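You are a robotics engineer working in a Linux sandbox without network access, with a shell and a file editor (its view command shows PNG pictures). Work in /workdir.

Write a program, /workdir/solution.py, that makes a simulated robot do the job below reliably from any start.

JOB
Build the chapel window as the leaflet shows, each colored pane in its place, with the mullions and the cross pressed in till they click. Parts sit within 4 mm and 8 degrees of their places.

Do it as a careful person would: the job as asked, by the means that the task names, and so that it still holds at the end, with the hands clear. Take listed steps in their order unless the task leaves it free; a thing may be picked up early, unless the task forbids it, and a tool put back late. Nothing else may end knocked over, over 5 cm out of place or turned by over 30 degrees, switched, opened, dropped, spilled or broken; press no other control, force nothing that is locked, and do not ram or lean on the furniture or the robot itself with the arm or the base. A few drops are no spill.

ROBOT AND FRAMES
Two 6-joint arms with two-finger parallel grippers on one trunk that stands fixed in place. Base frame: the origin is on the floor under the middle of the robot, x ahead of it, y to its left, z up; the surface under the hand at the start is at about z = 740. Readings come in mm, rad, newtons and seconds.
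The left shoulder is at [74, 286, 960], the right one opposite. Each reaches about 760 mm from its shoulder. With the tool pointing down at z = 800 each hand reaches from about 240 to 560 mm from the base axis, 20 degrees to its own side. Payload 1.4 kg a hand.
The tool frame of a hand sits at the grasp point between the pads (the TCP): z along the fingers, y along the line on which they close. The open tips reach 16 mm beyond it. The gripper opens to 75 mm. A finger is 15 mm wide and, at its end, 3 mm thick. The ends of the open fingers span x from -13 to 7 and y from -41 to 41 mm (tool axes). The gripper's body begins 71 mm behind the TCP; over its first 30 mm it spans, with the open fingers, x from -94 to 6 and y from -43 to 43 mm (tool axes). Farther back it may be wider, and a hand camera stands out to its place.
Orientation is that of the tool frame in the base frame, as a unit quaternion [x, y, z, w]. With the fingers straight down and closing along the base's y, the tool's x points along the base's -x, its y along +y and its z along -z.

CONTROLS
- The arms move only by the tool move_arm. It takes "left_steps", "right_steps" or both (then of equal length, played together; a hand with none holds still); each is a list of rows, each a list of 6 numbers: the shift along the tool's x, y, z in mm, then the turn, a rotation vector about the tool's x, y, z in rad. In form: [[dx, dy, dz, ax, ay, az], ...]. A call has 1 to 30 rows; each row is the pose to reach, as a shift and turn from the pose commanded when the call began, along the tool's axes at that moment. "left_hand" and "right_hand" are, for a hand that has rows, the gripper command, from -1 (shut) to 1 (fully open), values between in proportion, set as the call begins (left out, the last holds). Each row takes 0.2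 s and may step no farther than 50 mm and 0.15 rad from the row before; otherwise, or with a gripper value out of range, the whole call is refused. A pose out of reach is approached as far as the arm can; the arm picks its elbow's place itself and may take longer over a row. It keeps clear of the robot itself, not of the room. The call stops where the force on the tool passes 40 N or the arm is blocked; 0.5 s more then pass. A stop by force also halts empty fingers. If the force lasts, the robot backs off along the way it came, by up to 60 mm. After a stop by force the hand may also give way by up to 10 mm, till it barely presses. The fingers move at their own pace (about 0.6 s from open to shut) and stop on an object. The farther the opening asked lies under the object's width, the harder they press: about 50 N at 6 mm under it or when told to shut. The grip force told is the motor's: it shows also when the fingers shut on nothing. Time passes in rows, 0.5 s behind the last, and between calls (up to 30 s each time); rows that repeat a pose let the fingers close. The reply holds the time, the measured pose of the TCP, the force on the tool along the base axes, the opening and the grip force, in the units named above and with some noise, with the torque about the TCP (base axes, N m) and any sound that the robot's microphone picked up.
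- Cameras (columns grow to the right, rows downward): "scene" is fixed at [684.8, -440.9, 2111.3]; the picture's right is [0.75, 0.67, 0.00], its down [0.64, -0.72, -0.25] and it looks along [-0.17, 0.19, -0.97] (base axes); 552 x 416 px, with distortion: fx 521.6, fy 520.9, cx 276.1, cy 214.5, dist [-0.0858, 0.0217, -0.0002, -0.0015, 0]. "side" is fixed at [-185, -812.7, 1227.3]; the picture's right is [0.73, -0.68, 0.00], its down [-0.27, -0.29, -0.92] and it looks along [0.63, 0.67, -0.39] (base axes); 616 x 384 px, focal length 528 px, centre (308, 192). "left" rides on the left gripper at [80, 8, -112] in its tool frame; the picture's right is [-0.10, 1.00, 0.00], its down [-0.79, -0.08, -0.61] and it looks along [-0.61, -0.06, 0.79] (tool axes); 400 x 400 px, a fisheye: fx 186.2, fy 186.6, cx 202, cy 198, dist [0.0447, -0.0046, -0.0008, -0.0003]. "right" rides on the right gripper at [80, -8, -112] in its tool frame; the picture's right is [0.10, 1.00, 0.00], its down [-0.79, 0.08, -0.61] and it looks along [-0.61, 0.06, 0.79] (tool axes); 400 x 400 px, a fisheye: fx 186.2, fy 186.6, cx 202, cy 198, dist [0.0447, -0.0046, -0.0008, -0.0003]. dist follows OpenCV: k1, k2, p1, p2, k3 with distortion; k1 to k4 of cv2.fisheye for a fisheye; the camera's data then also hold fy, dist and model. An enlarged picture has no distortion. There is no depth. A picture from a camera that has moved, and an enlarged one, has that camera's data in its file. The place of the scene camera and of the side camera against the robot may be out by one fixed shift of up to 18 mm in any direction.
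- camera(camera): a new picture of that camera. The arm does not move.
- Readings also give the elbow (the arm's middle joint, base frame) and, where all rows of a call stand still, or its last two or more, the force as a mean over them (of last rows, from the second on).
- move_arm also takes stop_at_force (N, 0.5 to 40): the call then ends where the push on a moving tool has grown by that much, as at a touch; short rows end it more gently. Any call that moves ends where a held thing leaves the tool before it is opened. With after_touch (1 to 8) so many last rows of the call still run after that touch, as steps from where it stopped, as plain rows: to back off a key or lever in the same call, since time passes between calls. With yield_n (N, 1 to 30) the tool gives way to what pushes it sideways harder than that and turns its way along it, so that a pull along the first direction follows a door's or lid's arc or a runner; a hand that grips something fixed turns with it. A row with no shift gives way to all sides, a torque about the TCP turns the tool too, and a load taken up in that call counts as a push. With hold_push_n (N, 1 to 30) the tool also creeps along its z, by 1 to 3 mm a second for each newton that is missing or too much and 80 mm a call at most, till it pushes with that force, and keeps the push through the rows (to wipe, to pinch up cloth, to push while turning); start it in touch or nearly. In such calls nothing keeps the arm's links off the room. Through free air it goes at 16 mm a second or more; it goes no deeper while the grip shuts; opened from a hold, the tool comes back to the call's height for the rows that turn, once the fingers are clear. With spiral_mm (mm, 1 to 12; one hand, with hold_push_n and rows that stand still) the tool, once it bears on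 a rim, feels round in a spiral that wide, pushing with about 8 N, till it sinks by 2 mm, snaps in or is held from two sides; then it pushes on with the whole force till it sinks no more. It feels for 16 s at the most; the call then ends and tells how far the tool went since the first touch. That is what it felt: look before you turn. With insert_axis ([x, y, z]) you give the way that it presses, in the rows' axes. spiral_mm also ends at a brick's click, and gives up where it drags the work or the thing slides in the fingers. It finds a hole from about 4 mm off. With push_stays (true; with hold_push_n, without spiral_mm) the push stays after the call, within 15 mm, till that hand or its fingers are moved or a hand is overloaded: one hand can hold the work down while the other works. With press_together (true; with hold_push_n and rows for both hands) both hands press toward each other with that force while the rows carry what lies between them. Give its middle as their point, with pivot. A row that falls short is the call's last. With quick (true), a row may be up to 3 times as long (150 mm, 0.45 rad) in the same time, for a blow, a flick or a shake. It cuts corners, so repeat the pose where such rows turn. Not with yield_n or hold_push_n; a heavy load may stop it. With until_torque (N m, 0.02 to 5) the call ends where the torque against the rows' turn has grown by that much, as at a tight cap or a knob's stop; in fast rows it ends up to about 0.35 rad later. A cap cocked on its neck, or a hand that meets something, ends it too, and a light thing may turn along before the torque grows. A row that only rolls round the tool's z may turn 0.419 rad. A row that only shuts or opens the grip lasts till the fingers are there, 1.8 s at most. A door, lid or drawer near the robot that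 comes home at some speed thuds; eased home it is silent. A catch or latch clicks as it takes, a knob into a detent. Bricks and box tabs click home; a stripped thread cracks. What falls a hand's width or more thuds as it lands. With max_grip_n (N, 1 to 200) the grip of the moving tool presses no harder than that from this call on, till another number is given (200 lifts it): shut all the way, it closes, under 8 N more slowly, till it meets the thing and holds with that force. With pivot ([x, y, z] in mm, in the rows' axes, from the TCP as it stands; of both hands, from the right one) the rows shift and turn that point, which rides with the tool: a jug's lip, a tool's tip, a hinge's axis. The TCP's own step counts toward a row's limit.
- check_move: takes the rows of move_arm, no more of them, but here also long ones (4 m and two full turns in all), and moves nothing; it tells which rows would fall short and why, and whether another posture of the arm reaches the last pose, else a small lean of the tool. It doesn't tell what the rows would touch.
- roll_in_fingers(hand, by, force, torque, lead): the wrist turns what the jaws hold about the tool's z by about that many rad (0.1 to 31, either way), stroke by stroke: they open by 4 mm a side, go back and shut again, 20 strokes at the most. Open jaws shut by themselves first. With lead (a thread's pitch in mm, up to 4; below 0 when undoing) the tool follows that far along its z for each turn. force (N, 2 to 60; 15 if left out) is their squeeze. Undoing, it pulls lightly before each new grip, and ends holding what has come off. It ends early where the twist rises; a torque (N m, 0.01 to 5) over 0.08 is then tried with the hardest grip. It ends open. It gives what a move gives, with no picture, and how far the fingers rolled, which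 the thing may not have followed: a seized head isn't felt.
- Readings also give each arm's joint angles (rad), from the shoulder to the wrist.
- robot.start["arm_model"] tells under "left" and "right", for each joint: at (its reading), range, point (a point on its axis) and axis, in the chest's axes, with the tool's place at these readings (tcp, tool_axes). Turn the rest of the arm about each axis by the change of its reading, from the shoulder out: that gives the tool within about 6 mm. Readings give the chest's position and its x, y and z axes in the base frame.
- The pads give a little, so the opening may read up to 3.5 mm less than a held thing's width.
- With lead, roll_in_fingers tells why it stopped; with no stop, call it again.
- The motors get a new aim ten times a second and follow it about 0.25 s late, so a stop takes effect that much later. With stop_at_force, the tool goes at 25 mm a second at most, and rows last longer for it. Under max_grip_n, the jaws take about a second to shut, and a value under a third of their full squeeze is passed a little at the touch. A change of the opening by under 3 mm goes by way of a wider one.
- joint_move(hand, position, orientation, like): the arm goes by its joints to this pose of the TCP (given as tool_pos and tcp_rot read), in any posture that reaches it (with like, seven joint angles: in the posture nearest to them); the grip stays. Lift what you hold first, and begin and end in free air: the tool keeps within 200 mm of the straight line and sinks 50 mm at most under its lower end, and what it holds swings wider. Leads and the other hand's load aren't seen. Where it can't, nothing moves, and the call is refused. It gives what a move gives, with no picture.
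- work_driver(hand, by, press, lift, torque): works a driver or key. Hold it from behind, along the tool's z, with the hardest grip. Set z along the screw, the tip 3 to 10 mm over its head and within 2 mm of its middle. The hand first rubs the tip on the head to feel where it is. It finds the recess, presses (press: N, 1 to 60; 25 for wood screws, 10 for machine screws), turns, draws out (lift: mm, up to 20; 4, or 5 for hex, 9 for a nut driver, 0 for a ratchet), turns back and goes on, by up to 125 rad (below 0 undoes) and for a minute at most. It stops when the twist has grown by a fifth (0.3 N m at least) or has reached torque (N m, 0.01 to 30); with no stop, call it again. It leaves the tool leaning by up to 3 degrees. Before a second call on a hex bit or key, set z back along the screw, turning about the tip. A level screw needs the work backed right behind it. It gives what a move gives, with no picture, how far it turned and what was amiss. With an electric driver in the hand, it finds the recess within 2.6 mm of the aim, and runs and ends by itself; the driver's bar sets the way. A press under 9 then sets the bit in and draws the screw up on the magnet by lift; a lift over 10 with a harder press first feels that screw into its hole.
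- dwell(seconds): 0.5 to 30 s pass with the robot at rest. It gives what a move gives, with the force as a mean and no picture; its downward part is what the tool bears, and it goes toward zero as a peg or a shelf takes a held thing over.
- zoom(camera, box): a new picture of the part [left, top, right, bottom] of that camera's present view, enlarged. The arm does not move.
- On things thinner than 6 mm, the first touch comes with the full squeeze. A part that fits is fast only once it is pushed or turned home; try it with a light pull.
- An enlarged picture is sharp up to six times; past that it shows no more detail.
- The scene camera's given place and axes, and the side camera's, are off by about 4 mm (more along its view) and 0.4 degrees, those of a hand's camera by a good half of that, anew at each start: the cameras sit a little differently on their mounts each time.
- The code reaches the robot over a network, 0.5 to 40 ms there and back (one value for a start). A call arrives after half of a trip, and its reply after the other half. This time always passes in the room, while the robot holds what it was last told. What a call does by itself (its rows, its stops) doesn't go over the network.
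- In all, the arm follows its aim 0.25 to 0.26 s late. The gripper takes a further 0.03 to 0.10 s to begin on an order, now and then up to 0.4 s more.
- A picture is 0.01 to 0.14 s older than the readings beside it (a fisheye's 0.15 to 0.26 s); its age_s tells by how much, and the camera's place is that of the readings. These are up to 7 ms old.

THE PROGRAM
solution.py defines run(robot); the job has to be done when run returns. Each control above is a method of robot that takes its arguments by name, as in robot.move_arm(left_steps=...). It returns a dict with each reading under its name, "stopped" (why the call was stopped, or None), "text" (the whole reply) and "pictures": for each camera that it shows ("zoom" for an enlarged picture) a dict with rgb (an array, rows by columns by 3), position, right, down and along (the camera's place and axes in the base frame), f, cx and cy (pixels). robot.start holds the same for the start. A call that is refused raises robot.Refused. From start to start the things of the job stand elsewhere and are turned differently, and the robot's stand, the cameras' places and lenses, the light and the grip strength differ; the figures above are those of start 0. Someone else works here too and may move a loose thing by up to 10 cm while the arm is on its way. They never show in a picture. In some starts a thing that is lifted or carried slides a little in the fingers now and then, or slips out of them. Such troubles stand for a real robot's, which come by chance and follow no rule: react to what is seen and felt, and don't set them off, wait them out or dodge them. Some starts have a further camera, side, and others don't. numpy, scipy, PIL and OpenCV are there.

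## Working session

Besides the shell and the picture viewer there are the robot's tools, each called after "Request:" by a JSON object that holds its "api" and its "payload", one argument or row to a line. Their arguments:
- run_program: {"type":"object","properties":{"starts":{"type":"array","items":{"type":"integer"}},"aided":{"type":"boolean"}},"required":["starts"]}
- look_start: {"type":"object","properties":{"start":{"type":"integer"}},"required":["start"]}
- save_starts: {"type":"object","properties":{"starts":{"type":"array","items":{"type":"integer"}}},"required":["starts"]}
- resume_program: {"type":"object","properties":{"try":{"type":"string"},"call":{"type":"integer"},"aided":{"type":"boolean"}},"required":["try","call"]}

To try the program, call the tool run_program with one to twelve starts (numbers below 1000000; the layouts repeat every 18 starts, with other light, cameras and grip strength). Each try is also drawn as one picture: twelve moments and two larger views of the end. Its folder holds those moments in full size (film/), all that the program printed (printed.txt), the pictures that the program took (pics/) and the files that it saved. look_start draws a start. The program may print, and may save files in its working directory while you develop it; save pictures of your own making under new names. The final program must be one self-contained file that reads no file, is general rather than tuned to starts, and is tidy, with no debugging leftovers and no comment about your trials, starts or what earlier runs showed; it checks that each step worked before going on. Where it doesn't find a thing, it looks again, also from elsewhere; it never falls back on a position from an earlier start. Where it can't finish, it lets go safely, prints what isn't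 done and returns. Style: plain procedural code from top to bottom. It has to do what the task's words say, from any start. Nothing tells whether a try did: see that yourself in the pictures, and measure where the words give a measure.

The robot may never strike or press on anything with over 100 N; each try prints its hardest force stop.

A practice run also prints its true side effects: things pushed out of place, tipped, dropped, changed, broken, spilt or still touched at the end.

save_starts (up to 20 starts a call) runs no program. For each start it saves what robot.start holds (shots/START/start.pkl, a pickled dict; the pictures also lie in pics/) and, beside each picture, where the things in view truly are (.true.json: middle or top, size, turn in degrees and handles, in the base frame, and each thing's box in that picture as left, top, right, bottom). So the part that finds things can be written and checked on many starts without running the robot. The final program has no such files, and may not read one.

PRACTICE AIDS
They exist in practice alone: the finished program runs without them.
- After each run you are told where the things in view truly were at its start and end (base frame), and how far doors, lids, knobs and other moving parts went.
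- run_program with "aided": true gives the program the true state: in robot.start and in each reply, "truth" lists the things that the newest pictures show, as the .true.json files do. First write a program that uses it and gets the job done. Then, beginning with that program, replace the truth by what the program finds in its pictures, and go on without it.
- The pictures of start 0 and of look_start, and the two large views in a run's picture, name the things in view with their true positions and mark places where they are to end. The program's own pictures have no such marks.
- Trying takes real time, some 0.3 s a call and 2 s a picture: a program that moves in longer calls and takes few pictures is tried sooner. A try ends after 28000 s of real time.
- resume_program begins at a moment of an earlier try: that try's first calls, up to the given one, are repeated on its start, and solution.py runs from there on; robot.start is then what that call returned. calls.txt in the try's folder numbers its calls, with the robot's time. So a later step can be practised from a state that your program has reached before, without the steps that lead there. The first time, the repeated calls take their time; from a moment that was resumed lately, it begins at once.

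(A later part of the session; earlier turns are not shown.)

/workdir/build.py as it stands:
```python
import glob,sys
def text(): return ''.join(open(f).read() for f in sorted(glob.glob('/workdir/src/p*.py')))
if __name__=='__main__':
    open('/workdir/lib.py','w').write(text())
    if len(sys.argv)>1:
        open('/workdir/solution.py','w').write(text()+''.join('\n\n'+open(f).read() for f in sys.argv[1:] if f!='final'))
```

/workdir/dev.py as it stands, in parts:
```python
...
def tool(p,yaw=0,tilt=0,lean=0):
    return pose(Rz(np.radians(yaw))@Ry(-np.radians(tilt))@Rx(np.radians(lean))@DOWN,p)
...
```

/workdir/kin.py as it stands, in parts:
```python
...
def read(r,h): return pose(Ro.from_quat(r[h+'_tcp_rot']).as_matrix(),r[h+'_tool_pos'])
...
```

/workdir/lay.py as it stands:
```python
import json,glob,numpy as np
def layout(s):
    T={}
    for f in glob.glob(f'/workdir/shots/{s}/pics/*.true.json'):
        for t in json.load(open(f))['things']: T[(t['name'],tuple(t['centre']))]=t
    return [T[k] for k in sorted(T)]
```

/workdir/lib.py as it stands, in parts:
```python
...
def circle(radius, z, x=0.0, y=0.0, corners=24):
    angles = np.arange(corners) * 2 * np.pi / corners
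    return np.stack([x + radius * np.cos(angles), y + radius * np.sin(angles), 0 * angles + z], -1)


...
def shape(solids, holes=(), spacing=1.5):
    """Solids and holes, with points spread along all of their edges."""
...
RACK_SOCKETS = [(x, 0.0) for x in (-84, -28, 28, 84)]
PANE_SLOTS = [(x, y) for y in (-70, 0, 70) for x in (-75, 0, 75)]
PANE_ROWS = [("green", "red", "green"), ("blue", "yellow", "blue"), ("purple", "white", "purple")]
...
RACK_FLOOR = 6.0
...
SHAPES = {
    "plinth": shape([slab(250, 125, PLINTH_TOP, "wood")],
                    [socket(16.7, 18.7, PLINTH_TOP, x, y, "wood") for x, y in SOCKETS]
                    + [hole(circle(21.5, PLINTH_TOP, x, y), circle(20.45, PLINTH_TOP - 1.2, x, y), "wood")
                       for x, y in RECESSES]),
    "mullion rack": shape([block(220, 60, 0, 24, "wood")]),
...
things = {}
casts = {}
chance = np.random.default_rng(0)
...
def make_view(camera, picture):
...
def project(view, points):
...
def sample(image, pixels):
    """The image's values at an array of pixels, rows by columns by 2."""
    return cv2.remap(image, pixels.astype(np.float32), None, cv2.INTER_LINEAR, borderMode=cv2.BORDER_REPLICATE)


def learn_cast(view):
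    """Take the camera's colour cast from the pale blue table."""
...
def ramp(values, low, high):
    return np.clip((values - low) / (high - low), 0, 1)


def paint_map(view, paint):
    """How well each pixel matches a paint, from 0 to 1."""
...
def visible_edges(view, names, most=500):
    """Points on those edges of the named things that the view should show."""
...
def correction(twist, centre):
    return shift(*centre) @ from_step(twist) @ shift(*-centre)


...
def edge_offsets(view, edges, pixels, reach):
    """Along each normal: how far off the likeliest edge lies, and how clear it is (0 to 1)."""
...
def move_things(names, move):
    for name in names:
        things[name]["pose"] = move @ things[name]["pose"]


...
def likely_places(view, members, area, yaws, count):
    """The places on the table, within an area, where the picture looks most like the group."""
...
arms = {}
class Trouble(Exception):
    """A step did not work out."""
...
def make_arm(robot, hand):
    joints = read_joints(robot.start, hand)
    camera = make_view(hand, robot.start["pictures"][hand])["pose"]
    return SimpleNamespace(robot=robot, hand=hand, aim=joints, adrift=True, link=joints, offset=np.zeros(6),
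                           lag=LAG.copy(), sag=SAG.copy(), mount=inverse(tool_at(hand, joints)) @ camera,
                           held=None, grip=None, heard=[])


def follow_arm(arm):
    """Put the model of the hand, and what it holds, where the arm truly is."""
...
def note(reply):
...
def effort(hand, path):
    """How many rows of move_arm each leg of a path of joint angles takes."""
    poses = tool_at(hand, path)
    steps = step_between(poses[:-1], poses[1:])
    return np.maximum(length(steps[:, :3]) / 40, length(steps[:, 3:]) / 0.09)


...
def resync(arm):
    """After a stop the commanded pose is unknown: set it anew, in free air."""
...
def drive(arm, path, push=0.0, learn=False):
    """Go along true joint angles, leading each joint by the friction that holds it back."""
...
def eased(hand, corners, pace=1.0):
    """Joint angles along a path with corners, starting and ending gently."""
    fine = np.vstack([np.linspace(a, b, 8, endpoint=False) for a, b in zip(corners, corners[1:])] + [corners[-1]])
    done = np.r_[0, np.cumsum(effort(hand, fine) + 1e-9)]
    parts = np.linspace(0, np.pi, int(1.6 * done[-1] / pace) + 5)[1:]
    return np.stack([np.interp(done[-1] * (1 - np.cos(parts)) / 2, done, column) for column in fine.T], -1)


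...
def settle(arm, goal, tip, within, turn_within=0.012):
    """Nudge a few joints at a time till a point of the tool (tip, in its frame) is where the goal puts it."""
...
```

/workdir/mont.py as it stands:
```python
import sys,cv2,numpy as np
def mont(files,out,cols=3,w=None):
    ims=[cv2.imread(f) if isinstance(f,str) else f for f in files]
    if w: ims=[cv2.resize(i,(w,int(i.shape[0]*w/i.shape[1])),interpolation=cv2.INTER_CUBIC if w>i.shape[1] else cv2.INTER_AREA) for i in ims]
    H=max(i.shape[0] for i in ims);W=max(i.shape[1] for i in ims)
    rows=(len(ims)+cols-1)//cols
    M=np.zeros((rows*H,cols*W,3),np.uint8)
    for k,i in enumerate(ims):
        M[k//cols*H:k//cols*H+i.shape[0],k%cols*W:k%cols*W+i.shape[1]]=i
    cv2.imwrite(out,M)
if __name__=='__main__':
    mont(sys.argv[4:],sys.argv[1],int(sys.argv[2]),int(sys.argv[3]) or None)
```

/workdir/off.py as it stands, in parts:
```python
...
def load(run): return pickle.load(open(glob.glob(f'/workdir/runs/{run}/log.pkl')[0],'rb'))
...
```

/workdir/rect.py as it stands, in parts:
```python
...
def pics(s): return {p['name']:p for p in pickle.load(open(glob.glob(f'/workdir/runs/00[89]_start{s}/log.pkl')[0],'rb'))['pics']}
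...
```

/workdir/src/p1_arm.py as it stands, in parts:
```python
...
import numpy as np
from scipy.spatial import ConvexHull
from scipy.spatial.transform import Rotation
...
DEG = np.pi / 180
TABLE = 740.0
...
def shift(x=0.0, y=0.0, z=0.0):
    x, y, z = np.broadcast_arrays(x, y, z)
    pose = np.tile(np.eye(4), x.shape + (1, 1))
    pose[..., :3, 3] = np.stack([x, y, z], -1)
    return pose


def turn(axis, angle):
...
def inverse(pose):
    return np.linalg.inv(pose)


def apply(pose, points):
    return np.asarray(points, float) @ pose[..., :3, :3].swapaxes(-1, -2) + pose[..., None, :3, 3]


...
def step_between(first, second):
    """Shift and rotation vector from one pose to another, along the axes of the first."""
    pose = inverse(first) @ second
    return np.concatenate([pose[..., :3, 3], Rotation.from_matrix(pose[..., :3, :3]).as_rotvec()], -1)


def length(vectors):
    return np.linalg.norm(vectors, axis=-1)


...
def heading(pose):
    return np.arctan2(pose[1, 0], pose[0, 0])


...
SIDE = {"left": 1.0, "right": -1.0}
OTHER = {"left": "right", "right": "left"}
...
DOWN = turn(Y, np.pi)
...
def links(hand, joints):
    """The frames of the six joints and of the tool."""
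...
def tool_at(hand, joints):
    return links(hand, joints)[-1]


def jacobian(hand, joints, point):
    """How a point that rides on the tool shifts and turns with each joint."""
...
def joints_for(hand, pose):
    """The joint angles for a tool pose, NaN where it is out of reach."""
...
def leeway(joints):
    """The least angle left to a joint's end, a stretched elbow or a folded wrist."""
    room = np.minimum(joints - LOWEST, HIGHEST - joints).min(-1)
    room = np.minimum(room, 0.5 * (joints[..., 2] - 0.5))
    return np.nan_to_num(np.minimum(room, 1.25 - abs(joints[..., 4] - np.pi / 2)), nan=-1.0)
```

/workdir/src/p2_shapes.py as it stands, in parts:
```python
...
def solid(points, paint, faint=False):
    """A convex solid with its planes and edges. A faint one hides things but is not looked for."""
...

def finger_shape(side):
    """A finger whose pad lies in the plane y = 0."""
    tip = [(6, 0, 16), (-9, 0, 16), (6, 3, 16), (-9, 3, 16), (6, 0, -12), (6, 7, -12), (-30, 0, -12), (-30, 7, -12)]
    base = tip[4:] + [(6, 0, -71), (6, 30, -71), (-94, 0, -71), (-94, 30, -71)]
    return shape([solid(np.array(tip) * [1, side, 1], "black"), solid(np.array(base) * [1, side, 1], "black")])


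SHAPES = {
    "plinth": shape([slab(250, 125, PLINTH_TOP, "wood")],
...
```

```bash
cd /workdir
cat > src/p5_plan.py <<'E'


# ---------------------------------------------------------------- planning

PARKED = np.array([-1.25, 0.0, 1.3, 1.2, 1.57, 0.0])
FINGER_BALLS = [(x, side * thick, z, radius, side)
                for z, inner, count, thick, radius in [(14.5, -7.5, 3, 1.5, 1.5), (8, -12, 4, 2, 2.5), (2, -16, 4, 2.5, 3.5),
                                                       (-5, -21, 5, 3, 4.5), (-13, -25, 5, 4, 6), (-23, -31, 4, 6, 9),
                                                       (-35, -38, 4, 9, 13), (-52, -52, 3, 13, 18)]
                for x in np.linspace(inner, 6 - thick, count) for side in (1, -1)]
BODY_BALLS = [(x, y, -94, 32, 0) for x in (-72, -44, -16) for y in (-28, 0, 28)] + [
    (-44, 0, -130, 42, 0), (-44, 0, -166, 45, 0), (80, 0, -112, 30, 0), (50, 0, -125, 22, 0), (20, 0, -135, 22, 0)]
BALLS = np.array(FINGER_BALLS + BODY_BALLS)


def kind_of(name):
    return things[name]["shape"].split()[-1]


def gaps(centres, radii, ignore):
    """How far balls are from the table and the known things, up to 40 mm."""
    radii = np.broadcast_to(radii, centres.shape[:-1])
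    room = np.minimum(centres[..., 2] - TABLE - radii, 40)
    for name, thing in things.items():
        if name not in ignore and thing["base"] not in ignore:
            form = SHAPES[thing["shape"]]
            corners = apply(thing["pose"], form["points"])
            near = np.maximum(corners.min(0) - centres, centres - corners.max(0)).max(-1) - radii < room
            local = apply(inverse(thing["pose"]), centres[near])
            for part in form["solids"]:
                outside = (local @ part["planes"][:, :3].T + part["planes"][:, 3]).max(-1, initial=-1e3)
                room[near] = np.minimum(room[near], outside - radii[near])
    return room


def clearance(hand, joints, opening, load=np.zeros((0, 3)), ignore=()):
    """The room round hand, forearm and load (points in the tool's frame) for each set of joint angles."""
    frames = links(hand, joints)
    on_tool = np.vstack([BALLS[:, :3] + BALLS[:, 4:] * [0, opening / 2, 0], load])
    forearm = [(x, 0, 60) for x in (65, 125, 185, 245)]
    centres = np.concatenate([apply(frames[-1], on_tool), apply(frames[2], forearm)], -2)
    return gaps(centres, np.r_[BALLS[:, 3], np.zeros(len(load)), [45] * 4], [hand, *ignore]).min(-1)


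def load_of(arm):
    if not arm.held:
        return np.zeros((0, 3))
    points = SHAPES[things[arm.held]["shape"]]["edges"]["at"]
    return apply(arm.grip, points[::1 + len(points) // 70])


def route(arm, goal):
    """Corners of a path of joint angles that keeps clear, and rather high."""
    start, best, least = arm.joints, None, np.inf
    ends = clearance(arm.hand, np.array([start, goal]), arm.opening, load_of(arm))
    for scatter in (0.0, 0.1, 0.2, 0.35, 0.5, 0.5, 0.7, 0.7):
        parts = np.sort(chance.beta(0.6, 0.6, (40, 2, 1)), 1)
        vias = start + (goal - start) * parts + chance.normal(size=(40, 2, 6)) * scatter
        rises = chance.uniform(0, 150, (40, 1)) * (np.arange(40) > 0)[:, None]
        vias = joints_for(arm.hand, shift(z=rises) @ tool_at(arm.hand, vias))
        for via in vias[leeway(vias).min(1) > 0][:20]:
            corners = np.array([start, *via, goal])
            rows = effort(arm.hand, corners)
            if rows.sum() > least:
                continue
            path = np.vstack([np.linspace(a, b, int(2 * n) + 3) for a, b, n in zip(corners, corners[1:], rows)])
            tools = tool_at(arm.hand, path)
            way = np.r_[0, np.cumsum(length(np.diff(tools[:, :3, 3], axis=0)))]
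            wanted = np.minimum(22, np.minimum(ends[0] - 2 + 0.15 * way, ends[1] - 2 + 0.15 * (way[-1] - way)))
            room = clearance(arm.hand, path, arm.opening, load_of(arm))
            lowest = apply(tools, np.vstack([[0, 0, 16], load_of(arm)]))[..., 2].min(1)
            cost = rows.sum() * (1 + ramp(lowest, 915, 800).mean() + ramp(room, 40, 15).mean())
            if (room > wanted).all() and cost < least:
                best, least = corners, cost
        if best is not None:
            return best
    raise Trouble(f"there is no free way for the {arm.hand} arm")


def travel(arm, goal):
    """Go to joint angles through free air, with the other arm out of the way."""
    other = arms[OTHER[arm.hand]]
    if goal is not PARKED and abs(other.joints - PARKED).max() > 0.2:
        travel(other, PARKED)
    resync(arm)
    drive(arm, eased(arm.hand, route(arm, goal)))
    doubt(arm.hand, [0.003] * 6)


def viewpoint(arm, point, distance, swing=0.0):
    """Joint angles from which the hand's camera sees a point past the fingers, and their cost."""
    ahead = np.arctan2(point[1] - 300 * SIDE[arm.hand], point[0] - 60)
    yaw, tilt, far = (np.mgrid[-60:61:20, -20:51:10, 0:121:40].reshape(3, -1).T * [DEG, DEG, 1]).T
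    poses = (shift(*point) @ turn(Z, ahead + yaw) @ turn(Y, -tilt) @ DOWN @ turn(Y, -12 * DEG)
             @ shift(z=-distance - far) @ turn(Y, 12 * DEG) @ shift(*-arm.mount[:3, 3]))
    joints = joints_for(arm.hand, poses)
    cost = abs(yaw - swing) + abs(tilt - 15 * DEG) + far / 80 + 3 * ramp(leeway(joints), 0.3, 0.05)
    rows = np.flatnonzero(leeway(joints) > 0.05)
    cost[leeway(joints) <= 0.05] = np.inf
    cost[rows[clearance(arm.hand, joints[rows], arm.opening) < 30]] = np.inf
    return joints[cost.argmin()], cost.min()
E
cat > src/p6_look.py <<'E'


# ---------------------------------------------------------------- keeping track of things and arms

belief = SimpleNamespace(slots={}, cover=np.zeros((0, 0)))
TABLE_AREA = (200, 760, -600, 700)


def doubt(key, spread):
    """Grow the uncertainty of an arm's joint offsets or of a thing's pose."""
    if key not in belief.slots:
        belief.slots[key] = len(belief.cover) + np.arange(6)
        belief.cover = np.pad(belief.cover, (0, 6))
    rows = belief.slots[key]
    belief.cover[rows, rows] += np.square(spread)


def group(base):
    """A thing and all that stands on it."""
    return [name for name, thing in things.items() if thing["base"] == base]


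def picture(arm):
    view = make_view(arm.hand, note(arm.robot.camera(camera=arm.hand))["pictures"][arm.hand])
    view["pose"] = arm.tool @ arm.mount
    return view


def close_up(arm, view, points):
    """An enlarged picture of the part of a hand's view that holds the points."""
    pixels = project(view, points)
    half = np.clip(np.ptp(pixels, axis=0).max() / 2 + 8, 34, 110)
    middle = np.clip((pixels.min(0) + pixels.max(0)) / 2, half + 20, 380 - half)
    box = np.r_[middle - half, middle + half].tolist()
    zoom = make_view(arm.hand, arm.robot.zoom(camera=arm.hand, box=box)["pictures"]["zoom"])
    zoom["pose"] = view["pose"]
    return zoom


def sight(arm, base, views, turns=(0.0,), enough=0.5):
    """Fit a group to a hand's pictures, and share the correction between the things and the arms."""
    names, before, centre = group(base), things[base]["pose"], things[base]["pose"][:3, 3]
    doubt(arm.hand, [0.001] * 6)
    slopes = np.zeros((6, len(belief.cover)))
    slopes[:, belief.slots[base]] = np.eye(6)
    slopes[:, belief.slots[arm.hand]] = -jacobian(arm.hand, arm.joints, centre)
    expected = slopes @ belief.cover @ slopes.T + np.diag([0.5] * 3 + [0.001] * 3) ** 2
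    fits = []
    for angle in turns:
        flip = before @ turn(Z, angle) @ inverse(before)
        move_things(names, flip)
        fits.append((*fit(names, views, centre, np.linalg.cholesky(expected)), flip))
        move_things(names, inverse(flip))
    move, found, left, flip = max(fits, key=lambda result: result[1])
    if found < enough:
        return False
    move_things(names, flip)
    seen_from = inverse(move @ things[base]["pose"]) @ arm.tool
    gain = belief.cover @ slopes.T @ inverse(expected)
    change = gain @ step_between(shift(*centre), move @ shift(*centre))
    belief.cover += gain @ (left @ left.T - expected) @ gain.T
    for key, rows in belief.slots.items():
        if key in arms:
            arms[key].offset = arms[key].offset + change[rows]
        elif group(key):
            move_things(group(key), correction(change[rows], things[key]["pose"][:3, 3]))
    exact = joints_for(arm.hand, things[base]["pose"] @ seen_from) - arm.link
    arm.offset = exact if abs(exact - arm.offset).max() < 0.03 else arm.offset
    follow_arm(arm)
    for view in views:
        view["pose"] = arm.tool @ arm.mount
    return True


def refit(name, views, pivot, spread, enough=0.4):
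    """Fit one part alone, free to shift and to turn about a point of its own."""
    pose = things[name]["pose"]
    axes = np.kron(np.eye(2), pose[:3, :3])
    move, found, _ = fit([name], views, apply(pose, [pivot])[0], axes * spread)
    if found >= enough:
        things[name]["pose"] = move @ pose
    return found >= enough


def find_mount(arm, view):
    """Correct the camera's place on the hand by where it sees the fingers."""
    names = [arm.hand + " finger+", arm.hand + " finger-"]
    move, found, _ = fit(names, [view], arm.tool[:3, 3], np.eye(6)[:, :3] * 2.5)
    if found > 0.5:
        arm.mount = inverse(move @ arm.tool) @ arm.tool @ arm.mount


# ---------------------------------------------------------------- finding the things

def rider(shape_name, pose):
    return {"shape": shape_name, "pose": pose}


KIT = {
    "plinth": {},
    "pane rack": {},
    "mullion rack": {f"mullion {k + 1}": rider("mullion", shift(x, y, RACK_FLOOR)) for k, (x, y) in enumerate(RACK_SOCKETS)},
    "gable": {},
    "holder": {"cross": rider("cross", shift(z=RACK_FLOOR))},
    "light 1": {},
    "light 2": {},
}
LOOK_ALIKE_TURNS = {"plinth": (0, np.pi), "holder": (0, np.pi / 2)}


def places_for(base, view, count):
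    """Where a picture may show a thing with what stands on it, leaving out places that are taken."""
    back = inverse(things[base]["pose"])
    members = [rider(things[name]["shape"], back @ things[name]["pose"]) for name in group(base)]
    yaws = [0.0] if kind_of(base) == "light" else np.arange(0, 180, 15 if base == "holder" else 5) * DEG
    places = [pose for _, pose in likely_places(view, members, TABLE_AREA, yaws, count + 4)]
    return [pose for pose in places if gaps(apply(pose, [(0, 0, 12)]), 0, [base, *SIDE])[0] > 5][:count]


def set_down(base, pose):
    move_things(group(base), pose @ inverse(things[base]["pose"]))


def scene_view(robot):
    return make_view("scene", note(robot.camera(camera="scene"))["pictures"]["scene"])


def look_over(point, distance=270, swing=0.0):
    """Take a picture of a point with the hand that gets there best."""
    free = [arm for arm in arms.values() if not arm.held]
    arm = min(free, key=lambda arm: viewpoint(arm, point, distance, swing)[1] + abs(point[1] - 300 * SIDE[arm.hand]) / 300)
    joints, cost = viewpoint(arm, point, distance, swing)
    if not np.isfinite(cost):
        raise Trouble("no hand gets a view of the place")
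    travel(arm, joints)
    return arm, picture(arm)


def confirm(base):
    """Check from near by that a thing is about where it is believed to be."""
    doubt(base, [10, 10, 0, 0, 0, 0 if kind_of(base) == "light" else 0.06 + 0.15 * (base == "holder")])
    for swing in (0.0, 0.7):
        arm, view = look_over(things[base]["pose"][:3, 3] + [0, 0, 30], swing=swing)
        if sight(arm, base, [view], LOOK_ALIKE_TURNS.get(base, (0,))):
            return arm, view
    return None


def name_panes(view):
    """Tell by its paint which pane stands in each slot of the rack."""
    paints = [paint for row in PANE_ROWS for paint in row]
    poses = [things["pane rack"]["pose"] @ shift(x, y, RACK_FLOOR) for x, y in PANE_SLOTS]
    probes = [(x, 0, z) for x in range(-22, 23, 4) for z in (28, 33, 38)]
    pixels = np.array([project(view, apply(pose, probes)) for pose in poses])
    match = np.array([sample(paint_map(view, paint), pixels).mean(1) for paint in paints])
    for k, slot in zip(*linear_sum_assignment(-match)):
        things[f"pane {k + 1}"] = {"shape": paints[k] + " pane", "pose": poses[slot], "base": "pane rack"}
    return match[linear_sum_assignment(-match)]


def survey(robot):
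    """Find the kit: roughly from above, with the arms parked, and then from near by."""
    for hand in SIDE:
        arms[hand] = make_arm(robot, hand)
        doubt(hand, [0.02, 0.02, 0.02, 0.04, 0.04, 0.04])
    things["shelf"] = {"shape": "shelf", "pose": np.eye(4), "base": "shelf"}
    note(robot.start)
    for arm in arms.values():
        view = make_view(arm.hand, robot.start["pictures"][arm.hand])
        learn_cast(view)
        find_mount(arm, view)
        travel(arm, PARKED)
    view = scene_view(robot)
    learn_cast(view)
    for base, riders in KIT.items():
        things[base] = {"shape": base.rstrip(" 12"), "pose": np.eye(4), "base": base}
        things.update({name: dict(part, base=base) for name, part in riders.items()})
        doubt(base, [0] * 6)
        set_down(base, places_for(base, view, 1)[0])
    for base in KIT:
        seen = confirm(base)
        print(base, seen is not None)
        if base == "pane rack":
            print(name_panes(seen[1]))
E
sed -i 's/^from scipy.spatial import ConvexHull$/from scipy.optimize import linear_sum_assignment\nfrom scipy.spatial import ConvexHull/' src/p1_arm.py
cat > hooks.py <<'E'
# ---- development hooks
import pickle,time,sys,os
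np.set_printoptions(precision=2,suppress=True,linewidth=220)
DEV=SimpleNamespace(pics=[],n=0,t0=time.time(),calls=0,last=None,truth={},log=open('dev.txt','w'),keep=True)
def say(*a):
    DEV.log.write('[%d %.0fs] '%(DEV.calls,time.time()-DEV.t0)+' '.join(str(x) for x in a)+'\n');DEV.log.flush()
def state(): return {k:dict(v) for k,v in things.items()}
def overlay(view,names,k=2):
    im=cv2.resize(view['rgb'].astype(np.uint8)[:,:,::-1],None,fx=k,fy=k,interpolation=cv2.INTER_CUBIC)
    e=visible_edges(view,names,900)
    if len(e['at']):
        u=project(view,e['at']);o,c=edge_offsets(view,e,u,2)
        for p,oo,cc,cr,sc in zip(u,o,c,e['crease'],e['scale']):
            good=cc>.3 and abs(oo)<.4+2*np.hypot(.3,.15*sc)
            cv2.circle(im,tuple(int(round(((x+.5)*k-.5)*8)) for x in p),7,((255,255,0) if good else (255,0,255)) if cr else ((0,255,0) if good else (0,0,255)),-1,cv2.LINE_AA,3)
    return im
_fit=fit
def fit(names,views,centre,spread,search=True):
    st=state();r=_fit(names,views,centre,spread,search);DEV.n+=1
    tw=step_between(shift(*centre),r[0]@shift(*centre))
    say('  fit#%d'%DEV.n,names[0],len(views),'found %.2f'%r[1],'move',tw[:3].round(1),(tw[3:]/DEG).round(1))
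    vs=[]
    for v in views:
        if 'id' not in v:
            v['id']=len(DEV.pics);DEV.pics.append(1);cv2.imwrite('view%03d.png'%v['id'],v['rgb'].astype(np.uint8)[:,:,::-1])
        vs.append({k:x for k,x in v.items() if k not in('rgb','maps')})
    with open('fits.pkl','ab') as f: pickle.dump(dict(n=DEV.n,names=names,views=vs,centre=centre,spread=spread,state=st,casts=dict(casts),result=r),f)
    return r
class Spy:
    def __init__(s,robot): s.r=robot;s.start=robot.start;s.Refused=robot.Refused
    def __getattr__(s,k):
        def f(**a):
            DEV.calls+=1;r=getattr(s.r,k)(**a)
            for t in r.get('truth') or []: DEV.truth.setdefault(t['name'],[]).append(t)
            if r.get('heard') or r.get('stopped'): say('   !!',k,r.get('heard'),r.get('stopped'))
            for key in r:
                if 'out of reach' in key: say('   !!',key,r[key])
            DEV.last=r;return r
        return f
E
cat > e2.py <<'E'
def run(robot):
    robot=Spy(robot)
    survey(robot)
    for b in KIT: say(b,things[b]['pose'][:3,3],heading(things[b]['pose'])/DEG)
    for a in arms.values(): say(a.hand,a.offset*1000,a.mount[:3,3])
    for base,d in (('mullion rack',230),('holder',170),('gable',200),('light 1',150),('pane rack',200)):
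        for swing in (-1.0,0,1.0):
            p=things[base]['pose'][:3,3]+[0,0,80 if base=='mullion rack' else 30]
            arm,view=look_over(p,d,swing)
            pts=np.vstack([apply(things[n]['pose'],SHAPES[things[n]['shape']]['points']) for n in group(base)])
            sight(arm,'plinth',[view])
            sight(arm,base,[view,close_up(arm,view,pts)])
    for a in arms.values(): say(a.hand,a.offset*1000)
E
python3 build.py hooks.py e2.py
```

```text
(no output)
```

Request:
{"api": "run_program", "payload": {
  "starts": [0,5],
  "aided": true
}}

```text
start 0: the program crashed; ended at 18 s after 7 calls; force stops 0; side effects: none; picture: runs/015_start0/film.png
truly, at the start (base frame, mm): window plinth middle [483.0, -50.0, 752.0], turned -91.0 degrees; flameless tea light middle [377.0, -8.0, 758.0], turned 123.0 degrees; flameless tea light middle [332.0, 138.0, 758.0], turned -82.0 degrees; green pane middle [354.0, -466.0, 766.0], turned -89.0 degrees; red pane middle [280.0, -317.0, 766.0], turned -89.0 degrees; green pane middle [422.0, -389.0, 766.0], turned -89.0 degrees; blue pane middle [284.0, -467.0, 766.0], turned -89.0 degrees; yellow pane middle [420.0, -314.0, 766.0], turned -89.0 degrees; blue pane middle [350.0, -316.0, 766.0], turned -89.0 degrees; purple pane middle [424.0, -464.0, 766.0], turned -89.0 degrees; white pane middle [352.0, -391.0, 766.0], turned -89.0 degrees; purple pane middle [282.0, -392.0, 766.0], turned -89.0 degrees; window gable middle [287.0, -115.0, 775.0], turned 79.0 degrees; grooved mullion middle [592.0, 304.0, 820.0], turned -107.0 degrees; grooved mullion middle [575.0, 250.0, 820.0], turned -107.0 degrees; grooved mullion middle [558.0, 197.0, 820.0], turned -107.0 degrees
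truly, at the end (base frame, mm): window plinth middle [483.0, -50.0, 752.0], turned -91.0 degrees; flameless tea light middle [377.0, -8.0, 758.0], turned 123.0 degrees; flameless tea light middle [332.0, 138.0, 758.0], turned -82.0 degrees; green pane middle [354.0, -466.0, 766.0], turned -89.0 degrees; red pane middle [280.0, -317.0, 766.0], turned -89.0 degrees; green pane middle [422.0, -389.0, 766.0], turned -89.0 degrees; blue pane middle [284.0, -467.0, 766.0], turned -89.0 degrees; yellow pane middle [420.0, -314.0, 766.0], turned -89.0 degrees; blue pane middle [350.0, -316.0, 766.0], turned -89.0 degrees; purple pane middle [424.0, -464.0, 766.0], turned -89.0 degrees; white pane middle [352.0, -391.0, 766.0], turned -89.0 degrees; purple pane middle [282.0, -392.0, 766.0], turned -89.0 degrees; window gable middle [287.0, -115.0, 775.0], turned 79.0 degrees; grooved mullion middle [592.0, 304.0, 820.0], turned -107.0 degrees; grooved mullion middle [575.0, 250.0, 820.0], turned -107.0 degrees; grooved mullion middle [558.0, 197.0, 820.0], turned -107.0 degrees
Traceback (most recent call last):
  File "solution.py", line 1059, in run
    survey(robot)
    ~~~~~~^^^^^^^
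  File "solution.py", line 1002, in survey
    view = scene_view(robot)
  File "solution.py", line 954, in scene_view
    return make_view("scene", note(robot.camera(camera="scene"))["pictures"]["scene"])
                              ~~~~^^^^^^^^^^^^^^^^^^^^^^^^^^^^^^
  File "solution.py", line 630, in note
    arm.read = read_joints(reply, hand)
               ~~~~~~~~~~~^^^^^^^^^^^^^
  File "solution.py", line 603, in read_joints
    joints = np.delete(reply[hand + "_joint angles"], 2)
                       ~~~~~^^^^^^^^^^^^^^^^^^^^^^^^
KeyError: 'left_joint angles'

start 5: the program crashed; ended at 17 s after 7 calls; force stops 0; side effects: none; picture: runs/015_start5/film.png
truly, at the start (base frame, mm): window plinth middle [445.0, 31.0, 752.0], turned 135.0 degrees; flameless tea light middle [397.0, 207.0, 758.0], turned 154.0 degrees; flameless tea light middle [272.0, 246.0, 758.0], turned -106.0 degrees; green pane middle [490.0, -343.0, 766.0], turned -89.0 degrees; red pane middle [418.0, -194.0, 766.0], turned -89.0 degrees; green pane middle [559.0, -267.0, 766.0], turned -89.0 degrees; blue pane middle [420.0, -344.0, 766.0], turned -89.0 degrees; yellow pane middle [558.0, -192.0, 766.0], turned -89.0 degrees; blue pane middle [488.0, -193.0, 766.0], turned -89.0 degrees; purple pane middle [560.0, -342.0, 766.0], turned -89.0 degrees; white pane middle [489.0, -268.0, 766.0], turned -89.0 degrees; purple pane middle [419.0, -269.0, 766.0], turned -89.0 degrees; window gable middle [252.0, -160.0, 775.0], turned -94.0 degrees; grooved mullion middle [474.0, 427.0, 820.0], turned -72.0 degrees; grooved mullion middle [492.0, 374.0, 820.0], turned -72.0 degrees; grooved mullion middle [509.0, 321.0, 820.0], turned -72.0 degrees
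truly, at the end (base frame, mm): window plinth middle [445.0, 31.0, 752.0], turned 135.0 degrees; flameless tea light middle [397.0, 207.0, 758.0], turned 154.0 degrees; flameless tea light middle [272.0, 246.0, 758.0], turned -106.0 degrees; green pane middle [490.0, -343.0, 766.0], turned -89.0 degrees; red pane middle [418.0, -194.0, 766.0], turned -89.0 degrees; green pane middle [559.0, -267.0, 766.0], turned -89.0 degrees; blue pane middle [420.0, -344.0, 766.0], turned -89.0 degrees; yellow pane middle [558.0, -192.0, 766.0], turned -89.0 degrees; blue pane middle [488.0, -193.0, 766.0], turned -89.0 degrees; purple pane middle [560.0, -342.0, 766.0], turned -89.0 degrees; white pane middle [489.0, -268.0, 766.0], turned -89.0 degrees; purple pane middle [419.0, -269.0, 766.0], turned -89.0 degrees; window gable middle [252.0, -160.0, 775.0], turned -94.0 degrees; grooved mullion middle [474.0, 427.0, 820.0], turned -72.0 degrees; grooved mullion middle [492.0, 374.0, 820.0], turned -72.0 degrees; grooved mullion middle [509.0, 321.0, 820.0], turned -72.0 degrees
Traceback (most recent call last):
  File "solution.py", line 1059, in run
    survey(robot)
    ~~~~~~^^^^^^^
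  File "solution.py", line 1002, in survey
    view = scene_view(robot)
  File "solution.py", line 954, in scene_view
    return make_view("scene", note(robot.camera(camera="scene"))["pictures"]["scene"])
                              ~~~~^^^^^^^^^^^^^^^^^^^^^^^^^^^^^^
  File "solution.py", line 630, in note
    arm.read = read_joints(reply, hand)
               ~~~~~~~~~~~^^^^^^^^^^^^^
  File "solution.py", line 603, in read_joints
    joints = np.delete(reply[hand + "_joint angles"], 2)
                       ~~~~~^^^^^^^^^^^^^^^^^^^^^^^^
KeyError: 'left_joint angles'
```

```bash
cd /workdir; cat runs/015_start0/dev.txt; head -28 runs/015_start5/dev.txt
```

```text
[0 0s]   fit#1 left finger+ 1 found 0.53 move [-3.2  1.6  4.7] [0. 0. 0.]
[3 8s]   fit#2 right finger+ 1 found 0.64 move [-1.4  1.2  1.7] [0. 0. 0.]
[0 0s]   fit#1 left finger+ 1 found 0.61 move [-2.2 -0.8 -0.2] [0. 0. 0.]
[3 8s]   fit#2 right finger+ 1 found 0.57 move [0.7 1.8 1.1] [0. 0. 0.]
```

```bash
cd /workdir; python3 - <<'E'
import re
p='src/p6_look.py';s=open(p).read()
s=s.replace('note(arm.robot.camera(camera=arm.hand))','arm.robot.camera(camera=arm.hand)').replace('note(robot.camera(camera="scene"))','robot.camera(camera="scene")')
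open(p,'w').write(s)
E
cat t11.py | head -30; cat >> hooks.py <<'E'
def guarded(f):
    def run(robot):
        import traceback
        try: f(Spy(robot))
        except BaseException: say(traceback.format_exc())
        pickle.dump({'state':state(),'truth':{k:v[-6:] for k,v in DEV.truth.items()}},open('end.pkl','wb'))
    return run
E
sed -i 's/^def run(robot):/@guarded\ndef run(robot):/; /robot=Spy(robot)/d' e2.py
```

```text
exec(open('off.py').read())
import inspect
def make(x0=6,zt=16,t0=3,z1=-12,t1=7,z2=-60,t2=26,xa=-9,xb=-25,xc=-80,i1=0.01,i2=0.02,o=37.5):
    S=[]
    for s in(1,-1):
        tip=[(x0,0,zt),(xa,0,zt),(x0,t0,zt),(xa,t0,zt),(x0,i1,z1),(x0,t1,z1),(xb,i1,z1),(xb,t1,z1)]
        base=tip[4:]+[(x0,i2,z2),(x0,t2,z2),(xc,i2,z2),(xc,t2,z2)]
        for P in(tip,base):
            P=(np.array(P)+[0,o,0])*[1,s,1];so=solid(P.round(7),'black',True)
            for a,b,n1,n2 in ((2,5,(1,0,0),(0,s,.2)),(1,6,(0,-s,0),(-1,0,.7)),(0,4,(1,0,0),(0,-s,0)),(1,3,(0,0,1),(-1,0,.7))) if len(S)%2==0 else ((1,5,(1,0,0),(0,s,.4)),(2,6,(0,-s,0),(-1,0,1)),(0,4,(1,0,0),(0,-s,0))):
                so['edges'].append((P[a],P[b],unit(np.array(n1,float)),unit(np.array(n2,float)),0,'black'))
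            S.append(so)
    return shape(S)
par={k:float(v.default) for k,v in inspect.signature(make).parameters.items()}
SHAPES['f']=make();G=[]
for s in range(18):
    S=startof(s);world(s)
    for h in SIDE:
        things.clear();T=kin.read(S,h);v=make_view(h,S['pictures'][h]);v['casts']=dict(casts);things['f']={'shape':'f','pose':T}
        sp=np.eye(6)[:,:3]*2.3
        D,f,_=fit(['f'],[v],T[:3,3],sp);move_things(['f'],D);G.append((state(),['f'],[v],np.eye(6)[:,:3]*1.0));print(h[0],round(f,2),step_between(T,D@T)[:3].round(1),end=' ')
print()
dims('f',make,par,G,4,free=['t0','t1','t2','xa','xb','xc','zt'],extra=False)
ims=[]
for st,n,V,_ in G[:6]:
    things.clear();things.update(st);casts.update(V[0]['casts']);ims.append(overlay(V[0],['f'],3,(70,150,350,300)))
mont(ims,'v/a.png',2)
```

```bash
cd /workdir; python3 - <<'E'
p='src/p2_shapes.py';s=open(p).read()
a=s.index('def finger_shape');b=s.index('SHAPES = {')
s=s[:a]+'''def finger_shape(side):
    """A finger whose pad lies in the plane y = 0."""
    rings = [[(x, side * y, z) for x in (6, inner) for y in (0, thick)]
             for z, inner, thick in ((15.6, -7.4, 1.9), (-12, -27, 6.6), (-50, -53, 22.3), (-71, -70, 24))]
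    return shape([solid(rings[k] + rings[k + 1], "black", faint=k == 2) for k in range(3)])


'''+s[b:]
open(p,'w').write(s)
E
python3 build.py hooks.py e2.py
```

```text
(no output)
```

Request:
{"api": "run_program", "payload": {
  "starts": [0,5],
  "aided": true
}}

```text
start 0: the program ran to its end; ended at 256 s after 88 calls; force stops 0; side effects: none; picture: runs/016_start0/film.png
truly, at the start (base frame, mm): window plinth middle [483.0, -50.0, 752.0], turned -91.0 degrees; flameless tea light middle [377.0, -8.0, 758.0], turned 123.0 degrees; flameless tea light middle [332.0, 138.0, 758.0], turned -82.0 degrees; green pane middle [354.0, -466.0, 766.0], turned -89.0 degrees; red pane middle [280.0, -317.0, 766.0], turned -89.0 degrees; green pane middle [422.0, -389.0, 766.0], turned -89.0 degrees; blue pane middle [284.0, -467.0, 766.0], turned -89.0 degrees; yellow pane middle [420.0, -314.0, 766.0], turned -89.0 degrees; blue pane middle [350.0, -316.0, 766.0], turned -89.0 degrees; purple pane middle [424.0, -464.0, 766.0], turned -89.0 degrees; white pane middle [352.0, -391.0, 766.0], turned -89.0 degrees; purple pane middle [282.0, -392.0, 766.0], turned -89.0 degrees; window gable middle [287.0, -115.0, 775.0], turned 79.0 degrees; grooved mullion middle [592.0, 304.0, 820.0], turned -107.0 degrees; grooved mullion middle [575.0, 250.0, 820.0], turned -107.0 degrees; grooved mullion middle [558.0, 197.0, 820.0], turned -107.0 degrees
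truly, at the end (base frame, mm): window plinth middle [483.0, -50.0, 752.0], turned -91.0 degrees; flameless tea light middle [377.0, -8.0, 758.0], turned 123.0 degrees; flameless tea light middle [332.0, 138.0, 758.0], turned -82.0 degrees; green pane middle [354.0, -466.0, 766.0], turned -89.0 degrees; red pane middle [280.0, -317.0, 766.0], turned -89.0 degrees; green pane middle [422.0, -389.0, 766.0], turned -89.0 degrees; blue pane middle [284.0, -467.0, 766.0], turned -89.0 degrees; yellow pane middle [420.0, -314.0, 766.0], turned -89.0 degrees; blue pane middle [350.0, -316.0, 766.0], turned -89.0 degrees; purple pane middle [424.0, -464.0, 766.0], turned -89.0 degrees; white pane middle [352.0, -391.0, 766.0], turned -89.0 degrees; purple pane middle [282.0, -392.0, 766.0], turned -89.0 degrees; window gable middle [287.0, -115.0, 775.0], turned 79.0 degrees; grooved mullion middle [592.0, 304.0, 820.0], turned -107.0 degrees; grooved mullion middle [575.0, 250.0, 820.0], turned -107.0 degrees; grooved mullion middle [558.0, 197.0, 820.0], turned -107.0 degrees
plinth True
pane rack True
[1.   1.   0.61 1.   0.99 0.51 1.   0.72 0.8 ]
mullion rack True
gable True
holder True
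light 1 True
light 2 True

start 5: the program ran to its end; ended at 245 s after 86 calls; force stops 0; side effects: none; picture: runs/016_start5/film.png
truly, at the start (base frame, mm): window plinth middle [445.0, 31.0, 752.0], turned 135.0 degrees; flameless tea light middle [397.0, 207.0, 758.0], turned 154.0 degrees; flameless tea light middle [272.0, 246.0, 758.0], turned -106.0 degrees; green pane middle [490.0, -343.0, 766.0], turned -89.0 degrees; red pane middle [418.0, -194.0, 766.0], turned -89.0 degrees; green pane middle [559.0, -267.0, 766.0], turned -89.0 degrees; blue pane middle [420.0, -344.0, 766.0], turned -89.0 degrees; yellow pane middle [558.0, -192.0, 766.0], turned -89.0 degrees; blue pane middle [488.0, -193.0, 766.0], turned -89.0 degrees; purple pane middle [560.0, -342.0, 766.0], turned -89.0 degrees; white pane middle [489.0, -268.0, 766.0], turned -89.0 degrees; purple pane middle [419.0, -269.0, 766.0], turned -89.0 degrees; window gable middle [252.0, -160.0, 775.0], turned -94.0 degrees; grooved mullion middle [474.0, 427.0, 820.0], turned -72.0 degrees; grooved mullion middle [492.0, 374.0, 820.0], turned -72.0 degrees; grooved mullion middle [509.0, 321.0, 820.0], turned -72.0 degrees
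truly, at the end (base frame, mm): window plinth middle [445.0, 31.0, 752.0], turned 135.0 degrees; flameless tea light middle [397.0, 207.0, 758.0], turned 154.0 degrees; flameless tea light middle [272.0, 246.0, 758.0], turned -106.0 degrees; green pane middle [490.0, -343.0, 766.0], turned -89.0 degrees; red pane middle [418.0, -194.0, 766.0], turned -89.0 degrees; green pane middle [559.0, -267.0, 766.0], turned -89.0 degrees; blue pane middle [420.0, -344.0, 766.0], turned -89.0 degrees; yellow pane middle [558.0, -192.0, 766.0], turned -89.0 degrees; blue pane middle [488.0, -193.0, 766.0], turned -89.0 degrees; purple pane middle [560.0, -342.0, 766.0], turned -89.0 degrees; white pane middle [489.0, -268.0, 766.0], turned -89.0 degrees; purple pane middle [419.0, -269.0, 766.0], turned -89.0 degrees; window gable middle [252.0, -160.0, 775.0], turned -94.0 degrees; grooved mullion middle [474.0, 427.0, 820.0], turned -72.0 degrees; grooved mullion middle [492.0, 374.0, 820.0], turned -72.0 degrees; grooved mullion middle [509.0, 321.0, 820.0], turned -72.0 degrees
plinth True
pane rack True
[0. 0. 0. 0. 0. 0. 0. 0. 0.]
mullion rack True
gable True
holder True
light 1 True
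light 2 True
```

```bash
cd /workdir; cat runs/016_start0/dev.txt; head -28 runs/016_start5/dev.txt; cat runs/016_start*/printed.txt
```

```text
[0 0s]   fit#1 left finger+ 1 found 0.96 move [-2.8  1.7  3.8] [0. 0. 0.]
[3 8s]   fit#2 right finger+ 1 found 0.95 move [-1.2  0.9  1.3] [0. 0. 0.]
[10 32s]   fit#3 plinth 1 found 0.48 move [23.4 30.2 11.8] [ 2.3 -4.  -1.8]
[10 32s]   fit#4 plinth 1 found 1.00 move [23.6 30.1 11.4] [ 2.6 -4.3 -1.7]
[12 39s]   fit#5 pane rack 1 found 0.84 move [-12.3   9.4  -1.5] [-0.5  0.6  0.3]
[16 52s]   fit#6 mullion rack 1 found 0.86 move [14.4 24.3 -2.6] [ 2.7 -0.2 -2.3]
[21 70s]   fit#7 gable 1 found 0.90 move [-10.6  18.9   1. ] [ 0.1 -0.3  0. ]
[26 88s]   fit#8 holder 1 found 0.72 move [8.2 9.9 0.6] [ 0.2 -0.2 -2.5]
[26 88s]   fit#9 holder 1 found 0.43 move [ 8.6  9.9 -0. ] [ 0.1 -0.  -2.3]
[31 106s]   fit#10 light 1 1 found 0.83 move [0.4 9.8 1.1] [ 0.2 -0.2  0.3]
[36 123s]   fit#11 light 2 1 found 0.89 move [ 7.3  3.3 -3.3] [0.1 0.1 0.2]
[36 123s] plinth [474.37 -58.42 740.  ] -90.97496965248156
[36 123s] pane rack [ 334.94 -399.78  740.  ] 91.14996966182387
[36 123s] mullion rack [568.92 206.85 740.  ] 71.74970986849044
[36 123s] gable [ 273.62 -117.66  740.  ] 79.56106908970038
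[36 123s] holder [427.02 179.24 740.  ] 116.54516273101345
[36 123s] light 1 [368.23 -13.81 740.  ] -2.2639525588109325e-16
[36 123s] light 2 [332.3  126.61 740.  ] 4.282453655399192e-17
[36 123s] left [ 17.2   -2.72 -13.77   9.43 -42.4   22.99] [  77.72    6.76 -108.32]
[36 123s] right [-37.26  10.66   0.43  77.7  -22.15 -43.81] [  77.35   -9.47 -110.12]
[38 128s]   fit#12 plinth 1 found 1.00 move [ -0.4 -10.9   3.5] [-0.2  0.3 -1.3]
[39 130s]   fit#13 mullion rack 2 found 0.94 move [-2.2 -1.1  1.5] [ 0.1  0.1 -0.6]
[41 136s]   fit#14 plinth 1 found 0.99 move [ 4.9  4.  -2.9] [0.5 0.1 0.5]
[42 138s]   fit#15 mullion rack 2 found 0.87 move [ 1.  -0.1  0.2] [-0.1 -0.  -0. ]
[44 144s]   fit#16 plinth 1 found 0.91 move [-0.   3.2 -1.7] [0.3 0.1 0.1]
[45 146s]   fit#17 mullion rack 2 found 0.95 move [-0.6  0.9  2.2] [ 0. -0.  0.]
[48 157s]   fit#18 plinth 1 found 0.97 move [-3.4 -3.7  1.4] [-0.3  0.2 -0.3]
[49 158s]   fit#19 holder 2 found 0.80 move [ 1.6 -3.2 -2.1] [-0.  -0.3  0.7]
[51 165s]   fit#20 plinth 1 found 1.00 move [-0.9 -1.5  1.4] [-0.1 -0.  -0.3]
[52 167s]   fit#21 holder 2 found 0.59 move [-0.2 -1.  -0.9] [-0.1  0.1 -0.2]
[54 174s]   fit#22 plinth 1 found 0.98 move [ 1.7  5.5 -2.6] [0.4 0.1 0.3]
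[55 176s]   fit#23 holder 2 found 0.48 move [ 1.9 -0.6 -1.8] [-0.1 -0.2 -0.2]
[60 190s]   fit#24 plinth 1 found 1.00 move [-6.6  0.9 -2.3] [ 0.3  0.9 -0. ]
[61 192s]   fit#25 gable 2 found 0.75 move [ 1.3 -2.9 -1.9] [-0.1 -0.1 -0.7]
[63 198s]   fit#26 plinth 1 found 0.99 move [2.4 2.6 2.7] [ 0.2 -0.4 -0. ]
[64 200s]   fit#27 gable 2 found 0.89 move [ 0.3  0.1 -0.2] [-0.1 -0.1  0.5]
[66 210s]   fit#28 plinth 1 found 0.99 move [-2.9  3.  -1. ] [ 0.3  0.3 -0. ]
[67 211s]   fit#29 gable 2 found 0.67 move [ 3.3 -0.9  0.7] [-0.1 -0.1 -0.2]
[70 222s]   fit#30 plinth 1 found 0.99 move [-0.4 -2.8  0.7] [-0.3  0.2  0.2]
[71 224s]   fit#31 light 1 2 found 1.00 move [-2.8 -0.6  0. ] [-0.   0.1  0.1]
[73 229s]   fit#32 plinth 1 found 1.00 move [ 3.  -1.2  0.3] [ 0.3 -0.2 -0.5]
[74 230s]   fit#33 light 1 2 found 1.00 move [-0.2 -0.   0.2] [-0.   0.1 -0. ]
[76 237s]   fit#34 plinth 1 found 0.99 move [-1.6  0.4 -1.6] [ 0.1  0.2 -0.1]
[77 239s]   fit#35 light 1 2 found 1.00 move [-0.1 -0.  -0.1] [-0.  0.  0.]
[81 253s]   fit#36 plinth 1 found 0.00 move [0. 0. 0.] [0. 0. 0.]
[82 254s]   fit#37 pane rack 2 found 0.96 move [-6.2 -0.3 -0. ] [-0.3  0.6  0.9]
[84 262s]   fit#38 plinth 1 found 0.95 move [-0.5 -2.3 -0.2] [-0.1  0.1 -0.2]
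[85 264s]   fit#39 pane rack 2 found 0.91 move [ 1.6  0.5 -0.9] [-0.  -0.1 -0.2]
[87 271s]   fit#40 plinth 1 found 1.00 move [-0.1  0.8  0.7] [ 0.1  0.  -0. ]
[88 273s]   fit#41 pane rack 2 found 0.88 move [-0.6  0.9 -0. ] [-0.1  0.  -0.1]
[88 273s] left [ 21.89  -9.39   1.98  -8.32 -45.87  12.89]
[88 273s] right [-47.47   1.17   8.76  72.1  -14.91 -24.58]
[0 0s]   fit#1 left finger+ 1 found 0.92 move [-2.3 -0.6 -0.1] [0. 0. 0.]
[3 7s]   fit#2 right finger+ 1 found 0.96 move [ 1.2  1.7 -0.3] [0. 0. 0.]
[10 30s]   fit#3 plinth 1 found 1.00 move [-12.9 -27.5   6.4] [-4.3 -1.1 -0.7]
[10 30s]   fit#4 plinth 1 found 0.55 move [ -8.7 -31.8   5.1] [-3.4  0.  -0.6]
[15 46s]   fit#5 pane rack 1 found 0.79 move [-52.5 -10.5  -5.1] [-1.7  2.   1.3]
[19 59s]   fit#6 mullion rack 1 found 0.96 move [-28.3  12.4   1.9] [ 1.6 -0.  -0.9]
[23 77s]   fit#7 gable 1 found 0.84 move [-2.9  3.   0.9] [-0.  -0.5  1.6]
[27 92s]   fit#8 holder 1 found 0.86 move [-26.2   4.   -3.1] [-0.1  0.9  2.2]
[27 92s]   fit#9 holder 1 found 0.77 move [-26.2   4.1  -3.3] [0.3 0.7 2.3]
[29 97s]   fit#10 light 1 1 found 1.00 move [-20.7  -3.9  -1.8] [ 0.   0.3 -0.1]
[31 101s]   fit#11 light 2 1 found 1.00 move [-13.    1.9  -0.3] [ 0.1  0.2 -0.1]
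[31 101s] plinth [444.52  38.11 740.  ] 137.29533871192055
[31 101s] pane rack [ 476.77 -266.94  740.  ] 91.11397414133695
[31 101s] mullion rack [493.17 359.42 740.  ] 110.85808090682704
[31 101s] gable [ 263.81 -154.29  740.  ] 86.74766475702017
[31 101s] holder [375.46 328.75 740.  ] 92.29334134982975
[31 101s] light 1 [274.41 250.76 740.  ] 1.8162760675311118e-17
[31 101s] light 2 [401.66 214.77 740.  ] 5.358313904272564e-19
[31 101s] left [ -4.22  16.77 -30.79  52.5   54.12  32.16] [  77.78    7.73 -112.15]
[31 101s] right [-11.99   9.94 -26.81 -14.01 -31.38   3.01] [  79.9    -8.93 -111.75]
[33 108s]   fit#12 plinth 1 found 1.00 move [ 5.5  5.5 -4.9] [0.8 0.6 0. ]
[34 110s]   fit#13 mullion rack 2 found 0.96 move [ 0.9 -0.8  3.6] [ 0.4 -0.  -0.3]
[36 117s]   fit#14 plinth 1 found 1.00 move [3.3 2.1 0.2] [ 0.1 -0.3  0.1]
[37 119s]   fit#15 mullion rack 2 found 0.97 move [ 0.6 -0.9 -1.5] [-0.2  0.  -0. ]
[39 127s]   fit#16 plinth 1 found 0.00 move [0. 0. 0.] [0. 0. 0.]
[40 129s]   fit#17 mullion rack 2 found 0.96 move [-0.7  3.   0.9] [ 0.3 -0.   0.1]
[43 140s]   fit#18 plinth 1 found 0.98 move [-2.8 -4.3  1.1] [-0.2  0.2 -0.2]
[44 141s]   fit#19 holder 2 found 0.77 move [-4.2 -0.1 -3. ] [-0.3  0.5 -0. ]
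plinth True
pane rack True
[1.   1.   0.61 1.   0.99 0.51 1.   0.72 0.8 ]
mullion rack True
gable True
holder True
light 1 True
light 2 True
plinth True
pane rack True
[0. 0. 0. 0. 0. 0. 0. 0. 0.]
mullion rack True
gable True
holder True
light 1 True
light 2 True
```

```bash
cd /workdir; cat >> off.py <<'E'
def fits(run):
    d=glob.glob(f'/workdir/runs/{run}')[0];F={}
    with open(d+'/fits.pkl','rb') as f:
        while True:
            try: r=pickle.load(f)
            except EOFError: break
            r['dir']=d;F[r['n']]=r
    return F
def restore(r,moved=True):
    things.clear();things.update({k:dict(t) for k,t in r['state'].items()});casts.update(r['casts'])
    if moved: move_things(r['names'],r['result'][0])
    return [dict(v,maps={},casts=r['casts'],rgb=cv2.imread(r['dir']+'/view%03d.png'%v['id'])[:,:,::-1].astype(np.float32)) for v in r['views']]
E
cat > vf.py <<'E'
# vf.py run n[:view] ... -> v/a.png
exec(open('off.py').read())
F=fits(sys.argv[1]);ims=[]
for a in sys.argv[2:]:
    plain=a.endswith('p');a=a.rstrip('p')
    n,k=(a+':0').split(':')[:2];r=F[int(n)];v=restore(r)[int(k)]
    im=overlay(v,r['names'],2) if not plain else v['rgb'][:,:,::-1].astype(np.uint8)
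    im=cv2.resize(im,(int(im.shape[1]*620/im.shape[0]),620),interpolation=cv2.INTER_AREA if not plain else cv2.INTER_CUBIC)
    cv2.putText(im,a,(5,20),0,.7,(0,255,255),2);ims.append(im)
mont(ims,'v/a.png',min(3,len(ims)) if len(ims)!=4 else 2)
E
python3 vf.py 016_start5 5 8 13:1 19:1 25:1 37:1
```

```text
(no output)
```

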